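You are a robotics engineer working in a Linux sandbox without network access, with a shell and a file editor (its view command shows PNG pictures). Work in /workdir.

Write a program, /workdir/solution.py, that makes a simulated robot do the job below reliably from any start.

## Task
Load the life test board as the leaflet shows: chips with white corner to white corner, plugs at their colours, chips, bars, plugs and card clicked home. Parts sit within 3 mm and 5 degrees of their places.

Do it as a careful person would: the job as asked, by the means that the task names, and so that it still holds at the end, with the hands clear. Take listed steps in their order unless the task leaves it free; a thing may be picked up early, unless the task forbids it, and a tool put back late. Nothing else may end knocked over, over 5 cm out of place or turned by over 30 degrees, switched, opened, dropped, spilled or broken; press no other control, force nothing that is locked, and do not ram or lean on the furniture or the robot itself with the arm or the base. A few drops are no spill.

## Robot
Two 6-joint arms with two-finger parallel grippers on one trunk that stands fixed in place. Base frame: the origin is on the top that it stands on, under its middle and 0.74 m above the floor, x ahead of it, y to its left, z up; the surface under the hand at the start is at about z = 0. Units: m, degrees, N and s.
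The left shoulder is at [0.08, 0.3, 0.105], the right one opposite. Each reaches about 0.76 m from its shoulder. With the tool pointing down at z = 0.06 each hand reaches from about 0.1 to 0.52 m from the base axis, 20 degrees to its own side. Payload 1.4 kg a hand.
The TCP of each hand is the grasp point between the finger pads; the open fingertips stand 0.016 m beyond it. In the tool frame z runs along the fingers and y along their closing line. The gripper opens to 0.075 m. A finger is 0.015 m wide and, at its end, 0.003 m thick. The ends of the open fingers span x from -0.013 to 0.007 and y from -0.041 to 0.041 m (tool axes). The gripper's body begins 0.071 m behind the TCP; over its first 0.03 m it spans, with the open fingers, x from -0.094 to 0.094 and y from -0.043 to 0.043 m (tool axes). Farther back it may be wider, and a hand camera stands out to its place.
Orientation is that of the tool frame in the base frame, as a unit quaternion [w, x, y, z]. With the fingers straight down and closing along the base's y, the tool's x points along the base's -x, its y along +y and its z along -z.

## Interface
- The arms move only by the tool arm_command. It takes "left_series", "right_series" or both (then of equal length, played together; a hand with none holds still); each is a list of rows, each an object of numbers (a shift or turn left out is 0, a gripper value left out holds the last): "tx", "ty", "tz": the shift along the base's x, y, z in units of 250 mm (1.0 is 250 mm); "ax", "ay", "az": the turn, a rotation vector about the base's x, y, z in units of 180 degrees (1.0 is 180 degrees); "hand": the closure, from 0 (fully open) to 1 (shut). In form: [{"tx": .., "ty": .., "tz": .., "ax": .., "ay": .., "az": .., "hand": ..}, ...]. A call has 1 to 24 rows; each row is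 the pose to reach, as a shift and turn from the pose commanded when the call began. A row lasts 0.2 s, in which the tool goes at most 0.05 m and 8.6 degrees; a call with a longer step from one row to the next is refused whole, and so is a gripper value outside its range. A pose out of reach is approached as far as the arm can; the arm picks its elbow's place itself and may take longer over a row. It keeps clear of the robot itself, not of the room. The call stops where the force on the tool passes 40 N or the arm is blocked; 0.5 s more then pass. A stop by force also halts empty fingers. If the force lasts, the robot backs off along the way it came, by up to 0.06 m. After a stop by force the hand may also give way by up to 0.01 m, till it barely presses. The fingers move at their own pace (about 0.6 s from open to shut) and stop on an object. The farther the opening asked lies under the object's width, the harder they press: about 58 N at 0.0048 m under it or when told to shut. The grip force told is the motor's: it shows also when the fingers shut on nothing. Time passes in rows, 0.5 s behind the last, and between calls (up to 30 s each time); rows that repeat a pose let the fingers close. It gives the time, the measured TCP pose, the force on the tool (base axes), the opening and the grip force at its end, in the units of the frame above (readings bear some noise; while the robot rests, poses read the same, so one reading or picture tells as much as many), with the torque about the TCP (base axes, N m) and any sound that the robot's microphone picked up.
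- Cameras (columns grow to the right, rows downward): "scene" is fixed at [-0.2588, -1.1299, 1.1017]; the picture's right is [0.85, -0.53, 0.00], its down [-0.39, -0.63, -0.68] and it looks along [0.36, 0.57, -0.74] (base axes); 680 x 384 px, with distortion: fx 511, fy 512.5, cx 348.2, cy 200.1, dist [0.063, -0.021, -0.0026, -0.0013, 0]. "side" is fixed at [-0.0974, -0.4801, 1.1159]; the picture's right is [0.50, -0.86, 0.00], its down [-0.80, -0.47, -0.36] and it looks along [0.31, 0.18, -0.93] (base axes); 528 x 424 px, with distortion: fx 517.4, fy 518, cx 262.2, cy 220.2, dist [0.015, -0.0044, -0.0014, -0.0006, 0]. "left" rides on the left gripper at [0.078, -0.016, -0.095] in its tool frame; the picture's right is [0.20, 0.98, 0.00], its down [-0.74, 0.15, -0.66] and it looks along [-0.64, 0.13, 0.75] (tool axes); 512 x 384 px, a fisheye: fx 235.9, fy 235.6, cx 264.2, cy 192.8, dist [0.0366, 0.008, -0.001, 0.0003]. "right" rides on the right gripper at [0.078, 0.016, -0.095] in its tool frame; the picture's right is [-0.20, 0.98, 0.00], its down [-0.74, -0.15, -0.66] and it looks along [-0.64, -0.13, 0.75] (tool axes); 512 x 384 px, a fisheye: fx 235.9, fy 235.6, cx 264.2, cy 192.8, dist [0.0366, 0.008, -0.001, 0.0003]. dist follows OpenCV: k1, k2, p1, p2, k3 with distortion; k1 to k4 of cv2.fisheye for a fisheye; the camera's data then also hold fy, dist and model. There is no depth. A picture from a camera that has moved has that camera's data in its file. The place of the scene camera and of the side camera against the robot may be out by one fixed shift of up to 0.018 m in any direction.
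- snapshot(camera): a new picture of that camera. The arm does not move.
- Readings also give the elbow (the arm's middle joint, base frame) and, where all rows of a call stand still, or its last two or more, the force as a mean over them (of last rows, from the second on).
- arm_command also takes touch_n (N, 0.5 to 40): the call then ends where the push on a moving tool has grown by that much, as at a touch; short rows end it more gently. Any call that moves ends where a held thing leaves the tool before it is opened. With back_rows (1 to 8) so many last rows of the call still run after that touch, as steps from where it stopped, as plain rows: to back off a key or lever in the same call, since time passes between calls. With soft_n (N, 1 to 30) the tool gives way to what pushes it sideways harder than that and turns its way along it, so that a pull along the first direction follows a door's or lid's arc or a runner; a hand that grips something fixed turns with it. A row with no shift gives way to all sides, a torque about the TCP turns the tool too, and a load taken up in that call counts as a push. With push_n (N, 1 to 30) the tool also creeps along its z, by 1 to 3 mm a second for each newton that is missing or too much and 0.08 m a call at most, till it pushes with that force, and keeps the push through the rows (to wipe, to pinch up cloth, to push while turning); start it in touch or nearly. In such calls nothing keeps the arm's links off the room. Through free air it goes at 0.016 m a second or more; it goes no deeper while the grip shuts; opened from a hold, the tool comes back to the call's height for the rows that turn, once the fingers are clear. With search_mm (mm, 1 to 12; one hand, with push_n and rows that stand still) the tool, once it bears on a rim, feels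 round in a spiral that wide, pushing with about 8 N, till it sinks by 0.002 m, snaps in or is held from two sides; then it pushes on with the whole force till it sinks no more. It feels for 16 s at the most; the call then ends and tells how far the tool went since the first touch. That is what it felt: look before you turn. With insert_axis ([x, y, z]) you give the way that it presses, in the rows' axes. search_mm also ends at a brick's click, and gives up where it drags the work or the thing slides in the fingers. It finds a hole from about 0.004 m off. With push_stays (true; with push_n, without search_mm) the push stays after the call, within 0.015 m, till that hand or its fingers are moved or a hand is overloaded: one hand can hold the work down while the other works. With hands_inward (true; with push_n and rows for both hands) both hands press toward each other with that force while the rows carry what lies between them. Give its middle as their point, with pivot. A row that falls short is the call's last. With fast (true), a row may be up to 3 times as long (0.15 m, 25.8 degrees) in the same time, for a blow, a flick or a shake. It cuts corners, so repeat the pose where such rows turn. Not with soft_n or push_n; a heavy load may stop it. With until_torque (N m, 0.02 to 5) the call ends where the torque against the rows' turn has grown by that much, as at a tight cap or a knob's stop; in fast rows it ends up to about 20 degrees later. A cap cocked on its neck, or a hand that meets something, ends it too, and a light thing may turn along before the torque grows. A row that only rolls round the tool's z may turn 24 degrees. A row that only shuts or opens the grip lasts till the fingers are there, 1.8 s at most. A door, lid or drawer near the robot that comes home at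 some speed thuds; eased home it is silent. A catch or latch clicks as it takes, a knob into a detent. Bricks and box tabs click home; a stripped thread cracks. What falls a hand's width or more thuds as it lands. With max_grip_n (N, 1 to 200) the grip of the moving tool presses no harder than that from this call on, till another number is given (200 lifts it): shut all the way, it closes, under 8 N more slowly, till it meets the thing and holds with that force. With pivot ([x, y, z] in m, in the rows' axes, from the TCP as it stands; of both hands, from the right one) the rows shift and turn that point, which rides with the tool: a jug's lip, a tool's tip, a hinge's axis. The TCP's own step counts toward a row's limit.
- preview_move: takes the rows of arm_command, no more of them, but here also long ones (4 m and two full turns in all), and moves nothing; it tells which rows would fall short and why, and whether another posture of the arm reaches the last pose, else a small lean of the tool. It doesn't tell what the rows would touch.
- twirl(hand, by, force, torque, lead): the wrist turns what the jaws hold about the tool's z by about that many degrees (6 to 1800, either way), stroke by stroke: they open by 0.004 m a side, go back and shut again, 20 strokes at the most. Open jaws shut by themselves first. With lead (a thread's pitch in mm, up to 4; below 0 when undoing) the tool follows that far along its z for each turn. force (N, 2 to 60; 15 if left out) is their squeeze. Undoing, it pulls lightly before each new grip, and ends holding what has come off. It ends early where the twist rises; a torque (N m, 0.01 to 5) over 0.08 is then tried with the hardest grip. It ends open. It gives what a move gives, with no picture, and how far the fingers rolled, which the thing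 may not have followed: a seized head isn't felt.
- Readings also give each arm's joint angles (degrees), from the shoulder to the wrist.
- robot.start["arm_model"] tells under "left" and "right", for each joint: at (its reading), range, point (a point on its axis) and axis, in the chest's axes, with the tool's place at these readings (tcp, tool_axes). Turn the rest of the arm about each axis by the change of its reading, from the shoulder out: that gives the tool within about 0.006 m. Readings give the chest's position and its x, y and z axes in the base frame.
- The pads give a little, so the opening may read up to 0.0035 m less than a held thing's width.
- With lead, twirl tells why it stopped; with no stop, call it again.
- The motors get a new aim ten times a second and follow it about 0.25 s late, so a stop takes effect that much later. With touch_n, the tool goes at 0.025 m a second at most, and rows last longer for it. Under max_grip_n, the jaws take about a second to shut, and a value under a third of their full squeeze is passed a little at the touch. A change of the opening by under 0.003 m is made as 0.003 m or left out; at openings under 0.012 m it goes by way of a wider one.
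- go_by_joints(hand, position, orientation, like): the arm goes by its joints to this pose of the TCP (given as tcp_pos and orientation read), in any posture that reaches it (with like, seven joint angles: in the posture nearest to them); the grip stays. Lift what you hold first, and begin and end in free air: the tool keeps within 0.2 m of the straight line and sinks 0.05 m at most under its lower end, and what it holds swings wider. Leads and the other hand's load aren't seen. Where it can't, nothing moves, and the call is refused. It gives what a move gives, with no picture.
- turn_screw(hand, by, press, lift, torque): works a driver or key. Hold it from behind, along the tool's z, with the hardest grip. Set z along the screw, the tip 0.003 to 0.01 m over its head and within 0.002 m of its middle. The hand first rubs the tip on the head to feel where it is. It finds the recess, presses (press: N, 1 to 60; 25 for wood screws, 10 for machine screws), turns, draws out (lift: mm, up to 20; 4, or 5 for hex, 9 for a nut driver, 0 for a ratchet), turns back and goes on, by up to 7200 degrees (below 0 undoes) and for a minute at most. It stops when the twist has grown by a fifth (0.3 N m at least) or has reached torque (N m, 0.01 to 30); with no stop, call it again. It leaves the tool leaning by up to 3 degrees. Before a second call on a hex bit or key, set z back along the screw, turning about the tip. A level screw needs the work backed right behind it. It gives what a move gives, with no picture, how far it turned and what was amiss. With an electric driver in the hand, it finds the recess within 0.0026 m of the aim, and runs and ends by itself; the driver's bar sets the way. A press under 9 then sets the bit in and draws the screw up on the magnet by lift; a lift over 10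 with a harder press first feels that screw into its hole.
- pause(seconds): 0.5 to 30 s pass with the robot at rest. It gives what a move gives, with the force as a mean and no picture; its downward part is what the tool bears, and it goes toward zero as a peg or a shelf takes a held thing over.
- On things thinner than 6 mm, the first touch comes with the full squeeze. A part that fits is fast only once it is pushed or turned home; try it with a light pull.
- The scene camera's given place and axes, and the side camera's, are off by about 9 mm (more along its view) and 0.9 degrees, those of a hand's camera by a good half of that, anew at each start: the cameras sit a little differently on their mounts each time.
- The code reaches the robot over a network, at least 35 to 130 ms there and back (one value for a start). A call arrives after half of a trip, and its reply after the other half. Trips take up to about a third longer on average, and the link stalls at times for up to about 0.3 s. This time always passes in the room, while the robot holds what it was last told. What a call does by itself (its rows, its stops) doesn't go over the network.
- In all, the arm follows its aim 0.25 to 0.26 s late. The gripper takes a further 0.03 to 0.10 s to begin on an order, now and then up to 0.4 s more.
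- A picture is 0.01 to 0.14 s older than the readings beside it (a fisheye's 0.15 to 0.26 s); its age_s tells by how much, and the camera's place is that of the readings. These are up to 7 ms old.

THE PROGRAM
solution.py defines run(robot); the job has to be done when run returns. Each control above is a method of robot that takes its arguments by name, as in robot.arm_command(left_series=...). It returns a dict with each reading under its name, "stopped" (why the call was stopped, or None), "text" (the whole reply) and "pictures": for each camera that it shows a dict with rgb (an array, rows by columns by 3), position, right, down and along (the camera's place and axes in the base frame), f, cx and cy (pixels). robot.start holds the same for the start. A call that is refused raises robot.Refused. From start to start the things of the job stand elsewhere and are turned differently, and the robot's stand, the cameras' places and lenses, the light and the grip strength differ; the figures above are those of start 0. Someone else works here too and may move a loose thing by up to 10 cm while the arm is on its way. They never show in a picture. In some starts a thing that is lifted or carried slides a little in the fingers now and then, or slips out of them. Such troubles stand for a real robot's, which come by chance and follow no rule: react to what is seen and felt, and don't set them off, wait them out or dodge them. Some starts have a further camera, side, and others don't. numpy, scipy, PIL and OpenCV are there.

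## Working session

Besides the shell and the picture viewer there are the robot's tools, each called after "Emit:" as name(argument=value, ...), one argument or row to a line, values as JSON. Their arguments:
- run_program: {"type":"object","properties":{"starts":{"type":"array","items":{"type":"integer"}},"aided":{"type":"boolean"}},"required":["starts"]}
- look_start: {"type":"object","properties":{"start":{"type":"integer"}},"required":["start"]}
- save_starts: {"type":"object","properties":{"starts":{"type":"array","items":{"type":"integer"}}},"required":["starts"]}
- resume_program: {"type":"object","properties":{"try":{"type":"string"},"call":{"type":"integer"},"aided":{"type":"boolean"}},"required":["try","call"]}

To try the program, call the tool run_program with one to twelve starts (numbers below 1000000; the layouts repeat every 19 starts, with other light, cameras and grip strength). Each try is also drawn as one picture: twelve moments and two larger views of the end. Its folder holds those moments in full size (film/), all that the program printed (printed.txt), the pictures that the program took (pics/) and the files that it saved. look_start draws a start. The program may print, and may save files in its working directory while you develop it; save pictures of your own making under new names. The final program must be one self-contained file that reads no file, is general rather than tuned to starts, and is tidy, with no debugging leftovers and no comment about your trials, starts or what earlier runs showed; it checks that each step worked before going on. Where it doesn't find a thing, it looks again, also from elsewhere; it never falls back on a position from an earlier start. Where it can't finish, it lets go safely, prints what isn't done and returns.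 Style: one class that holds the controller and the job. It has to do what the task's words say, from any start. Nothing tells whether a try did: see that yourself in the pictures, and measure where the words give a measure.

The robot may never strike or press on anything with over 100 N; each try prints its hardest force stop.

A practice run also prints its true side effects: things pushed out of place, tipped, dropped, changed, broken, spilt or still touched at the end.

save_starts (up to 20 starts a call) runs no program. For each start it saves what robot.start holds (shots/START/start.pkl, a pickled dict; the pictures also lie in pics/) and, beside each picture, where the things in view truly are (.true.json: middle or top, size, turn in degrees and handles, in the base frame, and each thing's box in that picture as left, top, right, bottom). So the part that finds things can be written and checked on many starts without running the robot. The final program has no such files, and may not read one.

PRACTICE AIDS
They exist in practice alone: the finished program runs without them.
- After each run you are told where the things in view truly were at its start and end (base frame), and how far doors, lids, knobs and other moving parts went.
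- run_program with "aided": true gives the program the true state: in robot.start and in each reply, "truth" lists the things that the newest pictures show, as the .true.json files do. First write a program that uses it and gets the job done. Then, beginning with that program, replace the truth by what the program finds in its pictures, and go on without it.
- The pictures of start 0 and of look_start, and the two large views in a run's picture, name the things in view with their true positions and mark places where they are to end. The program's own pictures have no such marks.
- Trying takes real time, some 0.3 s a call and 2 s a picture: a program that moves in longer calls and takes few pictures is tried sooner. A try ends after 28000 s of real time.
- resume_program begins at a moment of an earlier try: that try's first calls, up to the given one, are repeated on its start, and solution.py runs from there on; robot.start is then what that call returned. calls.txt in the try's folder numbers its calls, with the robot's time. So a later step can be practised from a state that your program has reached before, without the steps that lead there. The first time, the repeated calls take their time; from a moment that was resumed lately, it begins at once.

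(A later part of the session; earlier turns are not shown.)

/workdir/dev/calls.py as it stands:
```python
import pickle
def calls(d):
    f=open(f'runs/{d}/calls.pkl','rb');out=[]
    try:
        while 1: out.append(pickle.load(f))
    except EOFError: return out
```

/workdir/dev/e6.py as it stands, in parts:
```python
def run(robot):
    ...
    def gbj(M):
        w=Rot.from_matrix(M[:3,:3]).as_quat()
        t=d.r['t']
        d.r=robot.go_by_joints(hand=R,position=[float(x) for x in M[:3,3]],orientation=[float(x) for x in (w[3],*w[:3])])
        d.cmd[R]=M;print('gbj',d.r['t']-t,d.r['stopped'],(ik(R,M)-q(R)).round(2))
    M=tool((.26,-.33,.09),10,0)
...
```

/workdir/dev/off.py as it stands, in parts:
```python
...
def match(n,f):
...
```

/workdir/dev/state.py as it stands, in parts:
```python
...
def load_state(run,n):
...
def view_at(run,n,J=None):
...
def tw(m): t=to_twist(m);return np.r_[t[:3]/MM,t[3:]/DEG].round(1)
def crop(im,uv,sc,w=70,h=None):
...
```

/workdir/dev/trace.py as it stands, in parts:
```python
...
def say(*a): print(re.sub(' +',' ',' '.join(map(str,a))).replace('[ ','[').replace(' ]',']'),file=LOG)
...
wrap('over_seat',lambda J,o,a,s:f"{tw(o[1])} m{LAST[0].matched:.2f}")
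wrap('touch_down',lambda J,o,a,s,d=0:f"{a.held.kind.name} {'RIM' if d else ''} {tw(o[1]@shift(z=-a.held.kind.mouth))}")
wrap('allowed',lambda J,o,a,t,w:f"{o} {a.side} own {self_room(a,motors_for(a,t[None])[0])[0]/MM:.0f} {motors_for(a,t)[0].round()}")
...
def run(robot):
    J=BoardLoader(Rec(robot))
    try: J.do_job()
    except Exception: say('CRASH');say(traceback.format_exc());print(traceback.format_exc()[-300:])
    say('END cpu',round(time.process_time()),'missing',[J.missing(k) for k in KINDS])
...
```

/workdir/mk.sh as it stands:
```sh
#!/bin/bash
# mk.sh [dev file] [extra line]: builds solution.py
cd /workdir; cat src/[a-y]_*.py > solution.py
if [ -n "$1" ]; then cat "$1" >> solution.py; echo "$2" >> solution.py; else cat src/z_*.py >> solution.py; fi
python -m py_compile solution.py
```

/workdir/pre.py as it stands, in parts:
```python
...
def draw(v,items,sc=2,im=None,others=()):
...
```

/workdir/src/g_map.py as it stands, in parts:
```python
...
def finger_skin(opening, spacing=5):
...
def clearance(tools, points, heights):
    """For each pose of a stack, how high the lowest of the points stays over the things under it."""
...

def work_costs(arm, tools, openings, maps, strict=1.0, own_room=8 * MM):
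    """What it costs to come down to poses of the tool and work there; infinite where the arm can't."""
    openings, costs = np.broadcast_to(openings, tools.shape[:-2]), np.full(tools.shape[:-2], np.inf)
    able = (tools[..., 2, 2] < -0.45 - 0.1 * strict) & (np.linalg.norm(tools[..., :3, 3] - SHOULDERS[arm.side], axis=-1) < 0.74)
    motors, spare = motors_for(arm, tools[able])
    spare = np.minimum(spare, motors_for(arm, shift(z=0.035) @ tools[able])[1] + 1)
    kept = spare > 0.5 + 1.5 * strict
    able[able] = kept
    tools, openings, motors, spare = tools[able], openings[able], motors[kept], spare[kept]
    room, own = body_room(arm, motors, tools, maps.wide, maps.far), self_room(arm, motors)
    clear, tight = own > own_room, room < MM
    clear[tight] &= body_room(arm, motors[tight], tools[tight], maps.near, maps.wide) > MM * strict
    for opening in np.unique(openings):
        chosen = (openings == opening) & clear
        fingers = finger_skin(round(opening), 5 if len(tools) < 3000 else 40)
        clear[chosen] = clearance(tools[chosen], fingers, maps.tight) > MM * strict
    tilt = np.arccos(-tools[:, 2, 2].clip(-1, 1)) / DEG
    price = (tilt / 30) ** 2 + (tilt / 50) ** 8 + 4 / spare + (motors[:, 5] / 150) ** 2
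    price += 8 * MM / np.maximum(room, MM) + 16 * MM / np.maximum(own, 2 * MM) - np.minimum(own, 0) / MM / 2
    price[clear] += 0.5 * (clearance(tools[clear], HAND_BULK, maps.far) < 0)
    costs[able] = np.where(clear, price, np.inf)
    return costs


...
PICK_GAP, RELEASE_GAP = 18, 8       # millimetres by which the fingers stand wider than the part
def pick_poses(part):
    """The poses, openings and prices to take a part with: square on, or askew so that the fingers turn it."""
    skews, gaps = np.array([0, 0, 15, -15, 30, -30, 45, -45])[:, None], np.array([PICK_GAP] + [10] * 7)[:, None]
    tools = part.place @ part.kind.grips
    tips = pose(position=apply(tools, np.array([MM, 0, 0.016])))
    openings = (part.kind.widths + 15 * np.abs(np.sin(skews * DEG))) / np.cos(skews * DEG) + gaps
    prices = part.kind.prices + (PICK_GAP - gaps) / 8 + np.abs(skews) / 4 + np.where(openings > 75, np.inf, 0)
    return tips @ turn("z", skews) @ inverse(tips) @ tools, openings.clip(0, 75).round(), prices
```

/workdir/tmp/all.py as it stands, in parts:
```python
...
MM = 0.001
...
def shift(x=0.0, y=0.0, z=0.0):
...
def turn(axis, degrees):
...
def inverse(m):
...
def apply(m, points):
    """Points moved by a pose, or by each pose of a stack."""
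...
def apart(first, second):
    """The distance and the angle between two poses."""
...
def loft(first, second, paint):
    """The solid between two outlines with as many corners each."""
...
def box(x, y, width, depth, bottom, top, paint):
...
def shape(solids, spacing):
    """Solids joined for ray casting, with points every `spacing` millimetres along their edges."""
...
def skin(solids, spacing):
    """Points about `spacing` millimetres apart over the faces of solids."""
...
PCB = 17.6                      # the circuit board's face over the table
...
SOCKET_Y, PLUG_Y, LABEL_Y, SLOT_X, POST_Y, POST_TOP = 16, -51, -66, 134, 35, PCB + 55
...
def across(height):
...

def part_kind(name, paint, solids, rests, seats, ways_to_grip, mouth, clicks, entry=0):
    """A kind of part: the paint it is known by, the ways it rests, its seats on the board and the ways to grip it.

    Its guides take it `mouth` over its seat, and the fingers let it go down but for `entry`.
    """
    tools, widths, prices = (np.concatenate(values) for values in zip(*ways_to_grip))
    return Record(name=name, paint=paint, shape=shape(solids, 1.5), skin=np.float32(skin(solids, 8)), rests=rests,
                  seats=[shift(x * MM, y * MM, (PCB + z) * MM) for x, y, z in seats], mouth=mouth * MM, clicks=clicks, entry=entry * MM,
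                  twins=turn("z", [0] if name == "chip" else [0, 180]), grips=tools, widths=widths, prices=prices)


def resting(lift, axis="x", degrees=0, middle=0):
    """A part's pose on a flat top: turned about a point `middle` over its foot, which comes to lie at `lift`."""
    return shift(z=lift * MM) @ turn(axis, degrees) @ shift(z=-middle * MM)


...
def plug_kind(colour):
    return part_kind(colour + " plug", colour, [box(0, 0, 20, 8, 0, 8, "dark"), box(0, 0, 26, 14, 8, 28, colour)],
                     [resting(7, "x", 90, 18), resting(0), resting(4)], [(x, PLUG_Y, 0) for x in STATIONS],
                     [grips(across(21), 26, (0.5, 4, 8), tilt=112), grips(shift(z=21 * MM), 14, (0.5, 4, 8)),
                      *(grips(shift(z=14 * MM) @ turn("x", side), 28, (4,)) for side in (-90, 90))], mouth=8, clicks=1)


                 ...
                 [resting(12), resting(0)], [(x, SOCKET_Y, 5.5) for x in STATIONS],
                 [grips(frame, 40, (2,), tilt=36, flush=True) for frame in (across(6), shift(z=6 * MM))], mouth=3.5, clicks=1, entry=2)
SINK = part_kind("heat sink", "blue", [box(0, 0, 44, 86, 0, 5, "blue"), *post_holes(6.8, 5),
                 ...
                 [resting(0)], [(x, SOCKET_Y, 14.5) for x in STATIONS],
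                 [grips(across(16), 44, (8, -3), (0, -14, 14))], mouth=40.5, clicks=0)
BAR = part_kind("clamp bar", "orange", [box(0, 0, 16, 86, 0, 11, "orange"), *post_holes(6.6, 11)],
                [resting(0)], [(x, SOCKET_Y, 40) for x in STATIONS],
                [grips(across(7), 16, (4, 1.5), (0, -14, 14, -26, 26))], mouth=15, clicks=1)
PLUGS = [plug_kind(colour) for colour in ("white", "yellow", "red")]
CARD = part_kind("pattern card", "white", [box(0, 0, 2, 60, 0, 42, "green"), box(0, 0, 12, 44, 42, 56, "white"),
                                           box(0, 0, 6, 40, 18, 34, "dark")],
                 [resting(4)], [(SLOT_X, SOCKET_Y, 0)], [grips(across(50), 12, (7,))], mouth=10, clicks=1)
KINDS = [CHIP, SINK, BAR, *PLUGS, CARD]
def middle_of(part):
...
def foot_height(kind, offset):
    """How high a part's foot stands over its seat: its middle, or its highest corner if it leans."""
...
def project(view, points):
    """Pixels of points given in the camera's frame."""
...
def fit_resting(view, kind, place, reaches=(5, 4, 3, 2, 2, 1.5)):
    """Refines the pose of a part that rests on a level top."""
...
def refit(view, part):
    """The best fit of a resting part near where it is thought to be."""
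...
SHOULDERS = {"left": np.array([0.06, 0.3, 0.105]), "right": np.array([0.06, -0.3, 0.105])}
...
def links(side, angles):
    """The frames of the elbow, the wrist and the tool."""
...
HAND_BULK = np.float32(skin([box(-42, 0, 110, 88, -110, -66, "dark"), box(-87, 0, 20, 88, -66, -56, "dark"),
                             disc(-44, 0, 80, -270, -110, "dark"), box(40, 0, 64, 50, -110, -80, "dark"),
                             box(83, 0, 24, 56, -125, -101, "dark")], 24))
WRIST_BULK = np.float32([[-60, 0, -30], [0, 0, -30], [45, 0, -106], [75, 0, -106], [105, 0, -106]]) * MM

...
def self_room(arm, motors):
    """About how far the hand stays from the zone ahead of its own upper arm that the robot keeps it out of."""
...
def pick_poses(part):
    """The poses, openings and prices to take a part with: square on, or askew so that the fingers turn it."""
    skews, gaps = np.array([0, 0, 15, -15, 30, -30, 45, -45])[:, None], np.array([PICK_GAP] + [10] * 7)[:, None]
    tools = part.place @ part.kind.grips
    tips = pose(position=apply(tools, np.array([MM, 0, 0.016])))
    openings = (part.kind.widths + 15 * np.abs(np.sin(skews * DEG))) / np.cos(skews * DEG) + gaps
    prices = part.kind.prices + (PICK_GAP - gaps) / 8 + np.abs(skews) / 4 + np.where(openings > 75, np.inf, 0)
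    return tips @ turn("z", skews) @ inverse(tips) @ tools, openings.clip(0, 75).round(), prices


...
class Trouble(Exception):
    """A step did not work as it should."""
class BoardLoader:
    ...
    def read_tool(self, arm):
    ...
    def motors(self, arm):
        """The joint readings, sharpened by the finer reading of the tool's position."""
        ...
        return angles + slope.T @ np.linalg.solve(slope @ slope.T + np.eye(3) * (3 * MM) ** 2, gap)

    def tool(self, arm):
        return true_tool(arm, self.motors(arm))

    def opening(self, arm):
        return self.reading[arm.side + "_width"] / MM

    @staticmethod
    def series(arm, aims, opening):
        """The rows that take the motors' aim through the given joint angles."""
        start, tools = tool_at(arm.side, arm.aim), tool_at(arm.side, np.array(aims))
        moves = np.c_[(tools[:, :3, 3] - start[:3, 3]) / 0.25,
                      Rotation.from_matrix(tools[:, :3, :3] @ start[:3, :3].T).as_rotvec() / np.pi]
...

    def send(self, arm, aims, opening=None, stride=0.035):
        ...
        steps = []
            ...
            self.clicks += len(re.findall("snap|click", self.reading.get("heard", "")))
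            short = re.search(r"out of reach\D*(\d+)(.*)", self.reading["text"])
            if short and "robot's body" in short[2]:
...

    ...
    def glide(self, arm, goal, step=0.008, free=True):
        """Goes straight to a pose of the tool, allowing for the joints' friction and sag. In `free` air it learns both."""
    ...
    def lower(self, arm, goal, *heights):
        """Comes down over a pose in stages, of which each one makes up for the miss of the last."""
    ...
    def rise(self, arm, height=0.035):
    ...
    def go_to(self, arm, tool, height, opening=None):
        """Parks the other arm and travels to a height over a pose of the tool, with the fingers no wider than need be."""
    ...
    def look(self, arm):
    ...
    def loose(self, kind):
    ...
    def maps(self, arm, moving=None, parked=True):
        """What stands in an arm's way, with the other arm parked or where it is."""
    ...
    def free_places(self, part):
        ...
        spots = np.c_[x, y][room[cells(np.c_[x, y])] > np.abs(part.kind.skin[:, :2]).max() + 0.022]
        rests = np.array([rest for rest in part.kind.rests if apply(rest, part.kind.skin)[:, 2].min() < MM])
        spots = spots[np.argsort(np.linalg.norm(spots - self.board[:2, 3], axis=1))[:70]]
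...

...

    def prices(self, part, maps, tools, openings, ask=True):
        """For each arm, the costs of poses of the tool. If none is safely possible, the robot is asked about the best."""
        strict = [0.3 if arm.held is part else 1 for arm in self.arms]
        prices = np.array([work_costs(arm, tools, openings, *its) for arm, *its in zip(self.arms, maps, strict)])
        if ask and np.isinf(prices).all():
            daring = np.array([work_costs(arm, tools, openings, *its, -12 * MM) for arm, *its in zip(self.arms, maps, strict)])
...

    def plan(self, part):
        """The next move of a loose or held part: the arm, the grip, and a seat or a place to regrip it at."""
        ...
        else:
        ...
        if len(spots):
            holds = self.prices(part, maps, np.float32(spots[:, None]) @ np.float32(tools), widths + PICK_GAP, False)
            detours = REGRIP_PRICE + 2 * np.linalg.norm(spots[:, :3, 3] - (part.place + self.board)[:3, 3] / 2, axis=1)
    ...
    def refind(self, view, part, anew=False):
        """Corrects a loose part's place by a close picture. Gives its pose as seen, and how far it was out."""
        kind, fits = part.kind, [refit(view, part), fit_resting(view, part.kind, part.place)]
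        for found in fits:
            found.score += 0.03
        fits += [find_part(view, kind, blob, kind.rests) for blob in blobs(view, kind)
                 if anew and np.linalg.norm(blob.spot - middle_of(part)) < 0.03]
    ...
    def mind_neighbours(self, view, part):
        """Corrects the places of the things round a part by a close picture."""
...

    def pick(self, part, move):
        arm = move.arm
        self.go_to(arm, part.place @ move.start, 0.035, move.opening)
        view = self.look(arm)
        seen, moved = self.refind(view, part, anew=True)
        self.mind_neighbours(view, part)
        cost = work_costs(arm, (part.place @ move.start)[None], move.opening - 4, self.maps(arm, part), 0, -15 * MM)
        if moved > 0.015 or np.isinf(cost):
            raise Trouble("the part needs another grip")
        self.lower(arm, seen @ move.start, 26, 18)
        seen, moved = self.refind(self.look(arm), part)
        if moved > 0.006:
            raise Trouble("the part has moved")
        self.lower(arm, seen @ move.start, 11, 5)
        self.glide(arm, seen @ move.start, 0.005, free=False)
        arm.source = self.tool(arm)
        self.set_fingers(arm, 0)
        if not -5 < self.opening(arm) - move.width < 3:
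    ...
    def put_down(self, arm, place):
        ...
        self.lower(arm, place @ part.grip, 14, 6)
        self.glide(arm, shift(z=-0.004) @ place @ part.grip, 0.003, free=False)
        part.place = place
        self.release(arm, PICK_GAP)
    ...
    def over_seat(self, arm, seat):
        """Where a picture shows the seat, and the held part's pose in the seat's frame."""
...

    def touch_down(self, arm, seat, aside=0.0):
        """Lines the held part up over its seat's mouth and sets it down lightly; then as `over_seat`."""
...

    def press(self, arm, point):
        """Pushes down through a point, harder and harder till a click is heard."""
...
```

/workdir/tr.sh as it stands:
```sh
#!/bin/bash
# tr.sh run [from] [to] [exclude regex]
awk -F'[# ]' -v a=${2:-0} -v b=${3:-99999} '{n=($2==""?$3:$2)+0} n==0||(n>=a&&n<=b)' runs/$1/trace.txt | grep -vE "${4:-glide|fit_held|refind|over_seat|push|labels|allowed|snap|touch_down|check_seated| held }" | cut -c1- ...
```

```bash
cd /workdir && cp -r src bak/src_c && python - <<'E'
def sub(p,*pairs):
    s=open(p).read()
    for a,b in zip(pairs[::2],pairs[1::2]):
        assert s.count(a)==1,(p,a,s.count(a))
        s=s.replace(a,b)
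    open(p,'w').write(s)
open('dev/ed.py','w').write('''def sub(p,*pairs):
    p='/workdir/src/'+[f for f in __import__('os').listdir('/workdir/src') if f.startswith(p)][0]
    s=open(p).read()
    for a,b in zip(pairs[::2],pairs[1::2]):
        assert s.count(a)==1,(p,a,s.count(a))
        s=s.replace(a,b)
    open(p,'w').write(s)
def between(p,a,b,new):
    p='/workdir/src/'+[f for f in __import__('os').listdir('/workdir/src') if f.startswith(p)][0]
    s=open(p).read();i=s.index(a);j=s.index(b,i) if b else len(s)
    open(p,'w').write(s[:i]+new+s[j:])
''')
exec(open('dev/ed.py').read())
between('c_','def part_kind','def resting','''def part_kind(name, paint, solids, rests, seats, ways_to_grip, mouth, dip=5, entry=0, clicks=True, posts=False):
    """A kind of part: the paint it is known by, the ways it rests, its seats on the board and the ways to grip it.

    Its guides, a pocket or `posts`, take it `mouth` over its seat. It is tried there by aiming `dip` lower, and the
    fingers let it go down but for `entry`. The small parts have rounded edges, and so look a little smaller.
    """
    tools, widths, prices = (np.concatenate(values) for values in zip(*ways_to_grip))
    looks = [loft(*np.split(solid.corners / MM * (1 if posts else 0.988), 2), solid.paint) for solid in solids]
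    return Record(name=name, paint=paint, shape=shape(looks, 1.5), skin=np.float32(skin(solids, 8)), rests=rests,
                  seats=[shift(x * MM, y * MM, (PCB + z) * MM) for x, y, z in seats], clicks=clicks, posts=posts,
                  mouth=mouth * MM, dip=dip * MM, entry=entry * MM, twins=turn("z", [0] if name == "chip" else [0, 180]),
                  grips=tools, widths=widths, prices=prices)


''')
sub('c_','mouth=8, clicks=1)','mouth=8, dip=8)','mouth=3.5, clicks=1, entry=2)','mouth=3.5, entry=2)','mouth=40.5, clicks=0)','mouth=40.5, clicks=False, posts=True)',
 'mouth=15, clicks=1)','mouth=15, posts=True)','[grips(across(50), 12, (7,))], mouth=10, clicks=1)','[grips(shift(z=50 * MM), 44, (6,), tilt=36)], mouth=10, dip=8)','box(0, 0, 6, 40, 18, 34, "dark")','box(0, 0, 8, 38, 19, 35, "dark")')
sub('g_','def work_costs(arm, tools, openings, maps, strict=1.0, own_room=8 * MM):\n    """What it costs to come down to poses of the tool and work there; infinite where the arm can\'t."""',
 'def work_costs(arm, tools, openings, maps, strict=1.0, own_room=8 * MM, roomy=False):\n    """What it costs to come down to poses of the tool and work there; infinite where the arm can\'t."""',
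 '''        fingers = finger_skin(round(opening), 5 if len(tools) < 3000 else 40)
        clear[chosen] = clearance(tools[chosen], fingers, maps.tight) > MM * strict
''','''        fingers, heights = (finger_skin(round(opening), 20), maps.wide) if roomy else (finger_skin(round(opening)), maps.tight)
        clear[chosen] = clearance(tools[chosen], fingers, heights) > MM * strict
''',
 '''    return tips @ turn("z", skews)''','''    prices += np.clip(0.5 + apply(tools, np.array([0.078, 0, -0.095]))[:, 2] / -0.06, 0, 1) * 4
    return tips @ turn("z", skews)''')
sub('o_','def prices(self, part, maps, tools, openings, ask=True):','def prices(self, part, maps, tools, openings, roomy=False):',
 'work_costs(arm, tools, openings, *its) for','work_costs(arm, tools, openings, *its, roomy=roomy) for','if ask and np.isinf','if not roomy and np.isinf','widths + PICK_GAP, False)','widths + PICK_GAP, roomy=True)',
 '''if apply(rest, part.kind.skin)[:, 2].min() < MM])''','''if apply(rest, part.kind.skin)[:, 2].min() < MM]).reshape(-1, 4, 4)''')
between('p_','        kind, fits = part.kind, [refit','        fits += [','''        kind, fits = part.kind, [fit_resting(view, part.kind, part.place), refit(view, part)]
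        fits[0].score += 0.06
        fits[1].score += 0.03
''')
between('p_','    def pick(self','        self.lower(arm, seen @ move.start, 11, 5)','''    def pick(self, part, move):
        arm, planned = move.arm, part.place
        for _ in range(3):
            self.go_to(arm, part.place @ move.start, 0.035, move.opening)
            view = self.look(arm)
            seen, moved = self.refind(view, part, anew=True)
            self.mind_neighbours(view, part)
            cost = work_costs(arm, (part.place @ move.start)[None], move.opening - 4, self.maps(arm, part), 0, -15 * MM)
            if apart(planned, part.place)[1] > 30 or np.isinf(cost):
                raise Trouble("the part needs another grip")
            if moved < 0.015:
                break
        self.lower(arm, seen @ move.start, 26, 18)
        seen, moved = self.refind(self.look(arm), part)
        if moved > 0.008:
            raise Trouble("the part has moved")
''')
sub('p_','''        self.glide(arm, shift(z=-0.004) @ place @ part.grip, 0.003, free=False)
''','''        self.settle(arm, place @ part.grip)
''')
sub('m_','''    @staticmethod
    def over(''','''    def settle(self, arm, goal):
        """Goes down past a pose till the hand is held up, and takes the weight off again."""
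        for depth in (3, 6, 9, 12):
            aim = shift(z=-depth * MM) @ goal
            self.glide(arm, aim, 0.003, free=False)
            if (self.tool(arm) - aim)[2, 3] > 3.5 * MM:
                break
        self.glide(arm, self.tool(arm), free=False)

    @staticmethod
    def over(''')
between('p_','    def touch_down','    def press(','''    def touch_down(self, arm, seat, aside):
        """Lines the held part up over its seat's mouth and sets it down lightly; then as `over_seat`."""
        kind = arm.held.kind
        goal = self.over_seat(arm, seat)[0] @ shift(*aside, kind.mouth) @ arm.held.grip
        self.lower(arm, goal, 5.5, 3)
        self.glide(arm, shift(z=-kind.dip) @ goal, 0.002, free=False)
        return self.over_seat(arm, seat)

    def enter(self, arm, seat):
        """Lets the held part into its guides. While it lands on their rim, it aims against the miss and tries anew.

        A picture tells a small part's distance poorly, so that is measured first, with the part set on the rim.
        """
        part, kind, aside = arm.held, arm.held.kind, np.zeros(2)
        mouth = shift(z=kind.mouth)
        self.go_to(arm, self.board @ seat @ mouth @ part.grip, max(0.022, POST_TOP * MM + 0.01 - (seat @ mouth)[2, 3]))
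        goal = self.over_seat(arm, seat)[0] @ mouth @ part.grip
        self.lower(arm, goal, max(15, (self.tool(arm) - goal)[2, 3] / MM - 8), 9)
        if not kind.posts:
            offset = self.touch_down(arm, seat, (0.003, 0.003))[1]
            camera = (offset @ part.grip @ arm.mount)[2, 3]
            part.scale = np.clip(part.scale * (camera - kind.mouth) / (camera - offset[2, 3]), 0.97, 1.03)
            self.rise(arm, 0.009)
        for _ in range(12):
            goal, offset = self.touch_down(arm, seat, aside)
            if foot_height(kind, offset) < kind.mouth - (1.1 * MM if kind.entry else 2 * MM):
                return goal
            aside = np.clip(aside - 0.5 * offset[:2, 3], -0.003, 0.003)
            self.rise(arm, 0.009)
        raise Trouble("the part doesn't enter its seat")

''')
s=open('dev/trace.py').read()
s=s.replace("lambda J,o,a,s,d=0:f\"{a.held.kind.name} {'RIM' if d else ''} {tw(o[1]@shift(z=-a.held.kind.mouth))}\"","lambda J,o,a,s,d:f\"{a.held.kind.name[:8]} {'RIM' if type(d) is tuple else (d/MM).round(1)} {tw(o[1]@shift(z=-a.held.kind.mouth))}\"")
s=s.replace("say('CRASH');say(traceback.format_exc());print(traceback.format_exc()[-300:])","say('CRASH',traceback.format_exc()[-700:].replace('\\n','|'));print('CRASH')")
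open('dev/trace.py','w').write(s)
E
grep -n "prices += np.clip" -B3 -A2 src/g_map.py; ./mk.sh dev/trace.py "SKIP=['chip','heat sink','clamp bar']"; python - <<'E'
exec(open('/workdir/pre.py').read())
exec(open('/workdir/dev/state.py').read())
J=load_state('017_start21',44)
for k in PLUGS+[CARD]:
    t=time.time();m=J.plan(J.loose(k)[0]) ;print(k.name,m.price,m.arm.side,m.place[:3,3],time.time()-t)
E
```

```text
157-    tips = pose(position=apply(tools, np.array([MM, 0, 0.016])))
158-    openings = (part.kind.widths + 15 * np.abs(np.sin(skews * DEG))) / np.cos(skews * DEG) + gaps
159-    prices = part.kind.prices + (PICK_GAP - gaps) / 8 + np.abs(skews) / 4 + np.where(openings > 75, np.inf, 0)
160:    prices += np.clip(0.5 + apply(tools, np.array([0.078, 0, -0.095]))[:, 2] / -0.06, 0, 1) * 4
161-    return tips @ turn("z", skews) @ inverse(tips) @ tools, openings.clip(0, 75).round(), prices
162-
white plug 18.73323403384626 right [ 0.12 -0.63  0.  ] 6.105200290679932
yellow plug 24.372036193175948 right [ 0.136 -0.604  0.007] 5.638948678970337
red plug 20.12788677841316 right [ 0.12 -0.14  0.  ] 5.624504327774048
pattern card 1.5541888044284984 right [ 0.253 -0.483  0.018] 0.12659811973571777
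```

```bash
cd /workdir && python - <<'E'
exec(open('dev/ed.py').read())
sub('g_','''    prices += np.clip(0.5 + apply(tools, np.array([0.078, 0, -0.095]))[:, 2] / -0.06, 0, 1) * 4
''','''    prices += 3 * np.clip(1 - apply(tools, HAND_CAMERA)[:, 2] / 0.07, 0, 1)
''','WRIST_BULK = ','HAND_CAMERA = np.array([78, 0, -95]) * MM\nWRIST_BULK = ',
'''square on, or askew so that the fingers turn it."""''','''square on, or askew so that the fingers turn it.

    A camera that comes low over the table tells the part's distance poorly.
    """''')
E
./mk.sh dev/trace.py "SKIP=['chip','heat sink','clamp bar']"
```

```text
(no output)
```

Emit:
run_program(
  starts=[19,20,22],
)

```text
start 19: the program ran to its end; ended at 532 s after 408 calls; force stops 0; side effects: none; picture: runs/018_start19/film.png
truly, at the start (base frame, m): heat sink middle [0.345, 0.092, 0.013], turned -12.0 degrees; heat sink middle [0.1, 0.072, 0.013], turned 66.0 degrees; heat sink middle [0.438, -0.177, 0.013], turned 173.0 degrees; ceramic chip middle [0.219, 0.037, 0.017], turned -92.0 degrees; clamp bar middle [0.289, -0.646, 0.006], turned -89.0 degrees; red load plug middle [0.17, -0.757, 0.007], turned 131.0 degrees; ceramic chip middle [0.216, -0.038, 0.017], turned -92.0 degrees; clamp bar middle [0.275, -0.682, 0.006], turned -90.0 degrees; yellow load plug middle [0.121, -0.496, 0.007], turned -147.0 degrees; ceramic chip middle [0.213, -0.113, 0.017], turned -92.0 degrees; clamp bar middle [0.248, -0.774, 0.006], turned -112.0 degrees; white load plug middle [0.091, -0.583, 0.007], turned 52.0 degrees; pattern card middle [0.318, -0.57, 0.032], turned -85.0 degrees; board leaflet middle [0.56, -0.46, 0.133], turned -82.0 degrees; card block middle [0.318, -0.569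, 0.007], turned -85.0 degrees; chip stand middle [0.216, -0.038, 0.006], turned -92.0 degrees
truly, at the end (base frame, m): heat sink middle [0.345, 0.092, 0.013], turned -12.0 degrees; heat sink middle [0.1, 0.072, 0.013], turned 66.0 degrees; heat sink middle [0.438, -0.177, 0.013], turned 173.0 degrees; ceramic chip middle [0.219, 0.037, 0.017], turned -92.0 degrees; clamp bar middle [0.289, -0.646, 0.006], turned -89.0 degrees; red load plug middle [0.189, -0.27, 0.032], turned 90.0 degrees; ceramic chip middle [0.216, -0.038, 0.017], turned -92.0 degrees; clamp bar middle [0.275, -0.682, 0.006], turned -90.0 degrees; yellow load plug middle [0.189, -0.35, 0.032], turned -90.0 degrees; ceramic chip middle [0.213, -0.113, 0.017], turned -92.0 degrees; clamp bar middle [0.248, -0.774, 0.006], turned -112.0 degrees; white load plug middle [0.19, -0.43, 0.032], turned 90.0 degrees; pattern card middle [0.256, -0.483, 0.046], turned -90.0 degrees; plug carrier middle [0.18, -0.635, 0.005], turned -90.0 degrees; card block middle [0.318, -0.568, 0.007], turned -85.0 degrees
Not done: 3 x chip
Not done: 3 x heat sink
Not done: 3 x clamp bar

start 20: the program ran to its end; ended at 418 s after 339 calls; force stops 0; side effects: none; picture: runs/018_start20/film.png
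truly, at the start (base frame, m): heat sink middle [0.275, -0.083, 0.013], turned 1.0 degrees; heat sink middle [0.298, 0.098, 0.013], turned -61.0 degrees; heat sink middle [0.366, -0.128, 0.013], turned -168.0 degrees; ceramic chip middle [0.163, -0.05, 0.017], turned -104.0 degrees; clamp bar middle [0.258, -0.575, 0.006], turned -104.0 degrees; red load plug middle [-0.038, -0.602, 0.007], turned -11.0 degrees; ceramic chip middle [0.145, -0.123, 0.017], turned -104.0 degrees; clamp bar middle [0.318, -0.685, 0.006], turned -66.0 degrees; yellow load plug middle [0.092, -0.486, 0.007], turned -14.0 degrees; ceramic chip middle [0.127, -0.196, 0.017], turned -104.0 degrees; clamp bar middle [0.167, -0.79, 0.006], turned -85.0 degrees; white load plug middle [-0.003, -0.546, 0.007], turned -97.0 degrees; pattern card middle [0.361, -0.571, 0.032], turned -123.0 degrees; board leaflet middle [0.571, -0.291, 0.133], turned -95.0 degrees; card block middle [0.362, -0.569, 0.007], turned -123.0 degrees; chip stand middle [0.145, -0.123, 0.006], turned -104.0 degrees
truly, at the end (base frame, m): heat sink middle [0.275, -0.083, 0.013], turned 1.0 degrees; heat sink middle [0.298, 0.098, 0.013], turned -61.0 degrees; heat sink middle [0.366, -0.128, 0.013], turned -168.0 degrees; ceramic chip middle [0.163, -0.05, 0.017], turned -104.0 degrees; clamp bar middle [0.258, -0.575, 0.006], turned -104.0 degrees; red load plug middle [0.189, -0.27, 0.032], turned -91.0 degrees; ceramic chip middle [0.145, -0.123, 0.017], turned -104.0 degrees; clamp bar middle [0.318, -0.685, 0.006], turned -66.0 degrees; yellow load plug middle [0.189, -0.35, 0.032], turned 90.0 degrees; ceramic chip middle [0.127, -0.196, 0.017], turned -104.0 degrees; clamp bar middle [0.167, -0.79, 0.006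], turned -85.0 degrees; white load plug middle [0.189, -0.431, 0.033], turned 90.0 degrees; pattern card middle [0.256, -0.485, 0.046], turned -90.0 degrees; plug carrier middle [0.18, -0.635, 0.005], turned -90.0 degrees; card block middle [0.362, -0.569, 0.007], turned -123.0 degrees
Not done: 3 x chip
Not done: 3 x heat sink
Not done: 3 x clamp bar

start 22: the program ran to its end; ended at 584 s after 392 calls; force stops 0; side effects: none; picture: runs/018_start22/film.png
truly, at the start (base frame, m): heat sink middle [0.337, -0.102, 0.013], turned -110.0 degrees; heat sink middle [0.332, 0.045, 0.013], turned 11.0 degrees; heat sink middle [0.125, 0.062, 0.013], turned -80.0 degrees; ceramic chip middle [0.235, 0.065, 0.017], turned -90.0 degrees; clamp bar middle [0.27, -0.631, 0.006], turned -103.0 degrees; red load plug middle [0.305, -0.693, 0.007], turned 58.0 degrees; ceramic chip middle [0.235, -0.01, 0.017], turned -90.0 degrees; clamp bar middle [0.382, -0.688, 0.006], turned 123.0 degrees; yellow load plug middle [0.1, -0.5, 0.007], turned -3.0 degrees; ceramic chip middle [0.236, -0.085, 0.017], turned -90.0 degrees; clamp bar middle [0.243, -0.772, 0.006], turned 104.0 degrees; white load plug middle [0.177, -0.607, 0.018], turned -84.0 degrees; pattern card middle [0.257, -0.568, 0.032], turned -82.0 degrees; board leaflet middle [0.566, -0.328, 0.133], turned -78.0 degrees; card block middle [0.257, -0.567, 0.007], turned -82.0 degrees; chip stand middle [0.235, -0.01, 0.006], turned -90.0 degrees
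truly, at the end (base frame, m): heat sink middle [0.337, -0.102, 0.013], turned -110.0 degrees; heat sink middle [0.332, 0.045, 0.013], turned 11.0 degrees; heat sink middle [0.125, 0.062, 0.013], turned -80.0 degrees; ceramic chip middle [0.235, 0.065, 0.017], turned -90.0 degrees; clamp bar middle [0.27, -0.631, 0.006], turned -103.0 degrees; red load plug middle [0.122, -0.128, 0.007], turned -90.0 degrees; ceramic chip middle [0.235, -0.01, 0.017], turned -90.0 degrees; clamp bar middle [0.382, -0.688, 0.006], turned 123.0 degrees; yellow load plug middle [0.189, -0.35, 0.032], turned -90.0 degrees; ceramic chip middle [0.236, -0.085, 0.017], turned -90.0 degrees; clamp bar middle [0.243, -0.772, 0.006], turned 104.0 degrees; white load plug middle [0.189, -0.43, 0.033], turned -90.0 degrees; pattern card middle [0.257, -0.568, 0.032], turned -82.0 degrees; chip stand middle [0.235, -0.01, 0.006], turned -90.0 degrees
Not done: 3 x chip
Not done: 3 x heat sink
Not done: 3 x clamp bar
Not done: 1 x red plug
Not done: 1 x pattern card
```

```bash
cd /workdir && cat > sum.py <<'E'
"""sum.py run...: compact view of traces: plans, pecks, troubles"""
import sys,re
for run in sys.argv[1:]:
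    lo,hi=0,99999
    if ':' in run: run,lo,hi=run.split(':');lo,hi=int(lo),int(hi)
    out=[];print('==',run)
    for l in open(f'/workdir/runs/{run}/trace.txt'):
        w=l.split();m=re.match(r' *#(\d+)',l)
        if m and not lo<=int(m[1])<=hi: continue
        if len(w)>3 and w[2]=='plan':
            if ' held ' in l: out.append('>'+('S' if 'seat' in l else 'T')+re.search(r'(left|right)',l)[1][0].upper()+re.search(r'>(\d+)',l)[1] if 'inf' not in l else '>inf')
            else:
                g=re.search(r'plan (\w+).*?(\(.*?\)) price (\S+) (\w)',l);out.append(f"\n{w[0]} {g[1]}{g[2]} {g[3]}{g[4].upper()}")
        elif len(w)>3 and w[2]=='touch_down':
            v=re.findall(r'\[(.*?)\]',l)[-1].split();out.append(('rim' if 'RIM' in l else 'p')+v[2] if 'RIM' in l or 1 else '')
        elif "'heard'" in l: out.append('*'+re.search(r"'heard': '(.*?)'",l)[1][:30])
        elif 'TROUBLE' in l: out.append(f"[{w[0]} "+re.search(r'\((.*)\)',l)[1][1:45].strip('\'"')+' <'+w[-1]+']')
        elif len(w)>3 and w[2]=='survey': out.append(f'\n{w[0]} survey')
        elif "'stopped'" in l or 'out of reach' in l: out.append('{'+l.strip()[:6]+re.sub(r".*?(row \d+: |'stopped': )",'',l.strip())[:45]+'}')
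        elif l.startswith(('END','CRASH','  REFUSED',' REFUSED')): out.append('\n'+l.strip()[-500:])
    print(' '.join(out).strip())
E
python sum.py 018_start19 018_start20 018_start22
```

```text
== 018_start19
#44 survey 
#44 white(81,-577,7,y52) 21.4R [#49 the part isn't where it was <refind] 
#50 white(-5,-610,7,y67) 19.5R >TR57 
#75 white(295,0,0,y180) 2.8R >SR1 rim-1.6 p-1.9 p0.7 p-2.2 *snap 
#136 yellow(130,-509,7,y-147) 24.5R >TR1 
#161 yellow(374,-226,7,y-150) 20.2L >TL41 
#189 yellow(365,-105,0,y-30) 4.8R >SR8 rim0.4 p-0.3 p-3.4 *snap 
#245 red(159,-770,7,y130) 24.3R >TR14 
#270 red(365,-193,7,y180) 19.7L >TL41 
#296 red(330,-105,0,y-30) 4.3R >SR14 rim-1. p-2.5 *snap 
#344 pattern(319,-575,4,y99) 1.7R >SR7 rim2.3 p-1.5 p-0.3 p-5.5 *snap 
END cpu 78 missing [3, 3, 3, 0, 0, 0, 0]
== 018_start20
#44 survey 
#44 white(9,-546,7,y-98) 17.1R >TR57 
#70 white(120,-595,0,y60) 2.1R >SR1 rim-1.9 p-2.4 *snap 
#116 yellow(95,-470,7,y-13) 21.9R >TR57 
#141 yellow(120,-595,0,y60) 5.1R >SR7 rim-0.7 p-2.9 *snap 
#187 red(-36,-589,7,y-11) 23.1R >TR1 
#212 red(136,-604,7,y-120) 19.7R >TR56 
#237 red(120,-595,0,y60) 4.2R >SR14 rim-0.3 p-0.9 p-3.2 *snap 
#292 pattern(361,-574,4,y57) 2.2R >SR6 rim1.8 p-3.9 *snap 
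END cpu 71 missing [3, 3, 3, 0, 0, 0, 0]
== 018_start22
#44 survey 
#44 white(180,-612,-0,y95) 2.0R >SR1 rim-1.2 p-2.8 *snap 
#91 yellow(101,-487,7,y-4) 25.6R >TR2 
#117 yellow(173,-105,7,y-90) 21.0L >TL41 {#143 athe arm would meet the robot's body; short by} 
REFUSED go_by_joints it found no way there; nothing moved [#144 a pose is out of reach <send] {#145 athe arm would meet the robot's body; short by} 
REFUSED go_by_joints it found no way there; nothing moved >TL44 
#159 yellow(155,140,0,y-30) 5.8R >SR7 rim-1.8 p-0.3 p-2.6 *snap 
#217 red(293,-689,7,y59) 26.5R >TR9 
#243 red(173,-105,7,y-90) 21.2L [#259 the part has moved <pick] 
#260 red(192,-121,7,y-110) 26.9L >TL1 
#287 red(173,-105,7,y-90) 23.2L [#294 the part has moved <pick] 
#295 red(190,-108,7,y-109) 29.0L >TL15 
#321 red(138,-140,7,y-90) 22.1L {#325 athe arm would meet the robot's body; short by} [#326 a pose is out of reach <send] 
#327 red(138,-142,7,y-90) 25.2L {#332 athe arm would meet the robot's body; short by} [#333 a pose is out of reach <send] 
#334 red(138,-141,7,y-90) 24.0L {#344 athe arm would meet the robot's body; short by} [#345 a pose is out of reach <send] 
#346 red(136,-140,7,y-89) 25.3R {#350 athe arm would meet the robot's body; short by} [#351 a pose is out of reach <send] 
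#352 red(136,-140,7,y-89) 27.3R {#353 athe arm would meet the robot's body; short by} [#354 a pose is out of reach <send] 
#355 red(136,-140,7,y-89) 27.8R >TR56 [#371 no clear way <travel] >TR56 [#373 no clear way <travel] >TR56 [#375 no clear way <travel] >TR56 [#376 no clear way <travel] >TR56 [#377 no clear way <travel] >TR56 [#378 no clear way <travel] >TR56 [#379 no clear way <travel] >TR56 [#380 no clear way <travel] >TR56 [#381 no clear way <travel] >TR56 [#382 no clear way <travel] >TR56 [#383 no clear way <travel] 
END cpu 133 missing [3, 3, 3, 0, 0, 1, 1]
```

```bash
cd /workdir && cat > tmp/u6.py <<'E'
exec(open('pre.py').read());exec(open('dev/state.py').read())
run=sys.argv[1];C=calls(run)
for n in range(1,len(C)):
    if C[n][0]=='arm_command' and isinstance(C[n][2],dict) and "robot's body" in C[n][2]['text']:
        J=load_state(run,n);J.reading=C[n][2];side='left' if 'left_series' in C[n][1] else 'right';arm=J.arms[side=='right'];other=J.arms[side=='left']
        m=J.motors(arm);T=J.read_tool(arm);P=apply(T,np.r_[HAND_BULK,finger_skin(40)]);W=apply(links(side,m)[1],WRIST_BULK)
        k=np.linalg.norm(P[:,:2],axis=1).argmin();ko=np.linalg.norm(P[:,:2]-SHOULDERS[other.side][:2],axis=1).argmin()
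        print(n,side,m.round(),(T[:3,3]/MM).round(),'own',(self_room(arm,m[None])[0]/MM).round(),'mast',(P[k]/MM).round(),'wrist',(W[np.linalg.norm(W[:,:2],axis=1).argmin()]/MM).round(),'otherfoot',round(np.linalg.norm(P[ko,:2]-SHOULDERS[other.side][:2])/MM),re.search(r'row \d+:.*',C[n][2]['text'])[0][:7],re.search(r'short by.*',C[n][2]['text'])[0][9:30],len(C[n][1][side+'_series']))
E
python tmp/u6.py 018_start22
```

```text
143 left [-100.   48.   73.   66.   47.   78.] [ 127. -150.   48.] own 1000.0 mast [  -7. -102.   64.] wrist [ -9. -88. 188.] otherfoot 110 row 3:  0.004 m and 0.0 degre 5
145 left [-100.   48.   73.   66.   47.   78.] [ 127. -150.   48.] own 1000.0 mast [  -7. -102.   64.] wrist [ -9. -88. 188.] otherfoot 110 row 1:  0.012 m and 1.0 degre 4
325 left [-103.   45.   68.   71.   55.   76.] [  90. -150.   64.] own 1000.0 mast [   6. -101.  109.] wrist [-28. -84. 223.] otherfoot 110 row 2:  0.007 m and 1.0 degre 2
332 left [-103.   46.   67.   71.   55.   77.] [  90. -153.   63.] own -1000.0 mast [   7. -103.  109.] wrist [-28. -86. 223.] otherfoot 108 row 2:  0.01 m and 0.0 degree 2
344 left [ -98.   43.   68.   74.   42. -101.] [  88. -151.   47.] own 1000.0 mast [ -12. -100.  216.] wrist [  2. -85. 239.] otherfoot 109 row 1:  0.009 m and 1.0 degre 2
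350 right [114. -11. 142.  66. 121. -65.] [ 123. -146.   65.] own 14.0 mast [  13. -103.  104.] wrist [-45. -60. 112.] otherfoot 397 row 22: 0.004 m and 0.0 degre 22
353 right [114. -10. 142.  66. 121. -64.] [ 123. -146.   65.] own -1000.0 mast [  13. -103.  103.] wrist [-46. -62. 111.] otherfoot 398 row 2:  0.004 m and 0.0 degre 2
```

```bash
cd /workdir && ./tr.sh 018_start22 243 260 "labels|glide" | grep '^#'; cat > tmp/u3.py <<'E'
exec(open('pre.py').read());exec(open('dev/state.py').read())
ims=[]
for run,ns in (('018_start22',(255,259)),('018_start22',(290,294))):
  J=load_state(run,ns[0]);p=J.loose(PLUGS[2])[0]
  for n in ns:
    J,arm,v=view_at(run,n,J);before=p.place
    fs=[fit_resting(v,p.kind,p.place),refit(v,p)];print([(round(f.score,2),round(f.matched,2),tw(inverse(before)@f.seen)) for f in fs])
    seen,m=J.refind(v,p,anew=n==ns[0]);pl=inverse(v.place)@seen;uv=project(v,apply(pl,p.kind.shape.middle));print(run,n,m,p.score,middle_of(p),v.place[:3,3])
    ims.append(np.vstack([crop(draw(v,[(p.kind.shape,inverse(v.place)@before)],3),uv,3,52,40),crop(draw(v,[(p.kind.shape,pl)],3),uv,3,52,40)]))
cv2.imwrite('tmp/o.png',np.hstack(ims))
E
python tmp/u3.py
```

```text
#243 t321 plan red plug (173,-105,7,y-90) price 21.2 left skew0 open44 w26 tilt 49>41 to (155,140,0,y-30) spot
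#249 t339 refind moved 23.7 (191,-120,9,y-91) dz2.5 0.52
#252 t342 refind moved 16.9 (175,-116,16,y-89) dz8.7 0.88
#255 t344 refind moved 2.7 (173,-117,15,y-91) dz8.1 0.81
#259 t347 refind moved 25.8 (192,-121,6,y-110) dz-0.7 0.54
#259 TROUBLE Trouble('the part has moved') < load step pick
#260 t349 plan red plug (192,-121,7,y-110) price 26.9 left skew0 open46 w28 tilt 0>0 to (173,-105,7,y-90) spot
[(0.39, 0.6, array([ 0.4,  2.3,  4. , -0.2,  0.3,  0.4])), (0.78, 0.88, array([ 1. ,  8.1,  2.1, -0.3, -2.2,  1.1]))]
018_start22 255 0.00265894477642732 0.8051059653974759 [ 0.159 -0.117  0.007] [ 0.022 -0.133  0.064]
[(0.43, 0.55, array([-3. ,  3.2, -0.2, -1. ,  7.3,  0.1])), (0.51, 0.5, array([  3.3,  -0.7, -19.3,   0.1, -19.5,   0.3]))]
018_start22 259 0.025843728971628357 0.5449190351366997 [ 0.179 -0.116  0.007] [ 0.019 -0.13   0.056]
[(0.49, 0.65, array([-0.4,  3.5,  1.9, -0.7,  2. ,  0.6])), (0.49, 0.68, array([ 1.4,  3.6,  2.2, -0.4, -1.7,  1.1]))]
018_start22 290 0.0024460921166652716 0.5504557884885715 [ 0.157 -0.105  0.007] [ 0.02  -0.114  0.057]
[(0.45, 0.55, array([ 0.3,  4.4,  2.3, -0.2, -0.1,  0.4])), (0.54, 0.49, array([  4. ,   0.1, -18.8,  -0.3, -21.5,   0.2]))]
018_start22 294 0.026037291278455974 0.5743909695900198 [ 0.177 -0.103  0.007] [ 0.018 -0.122  0.051]
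```

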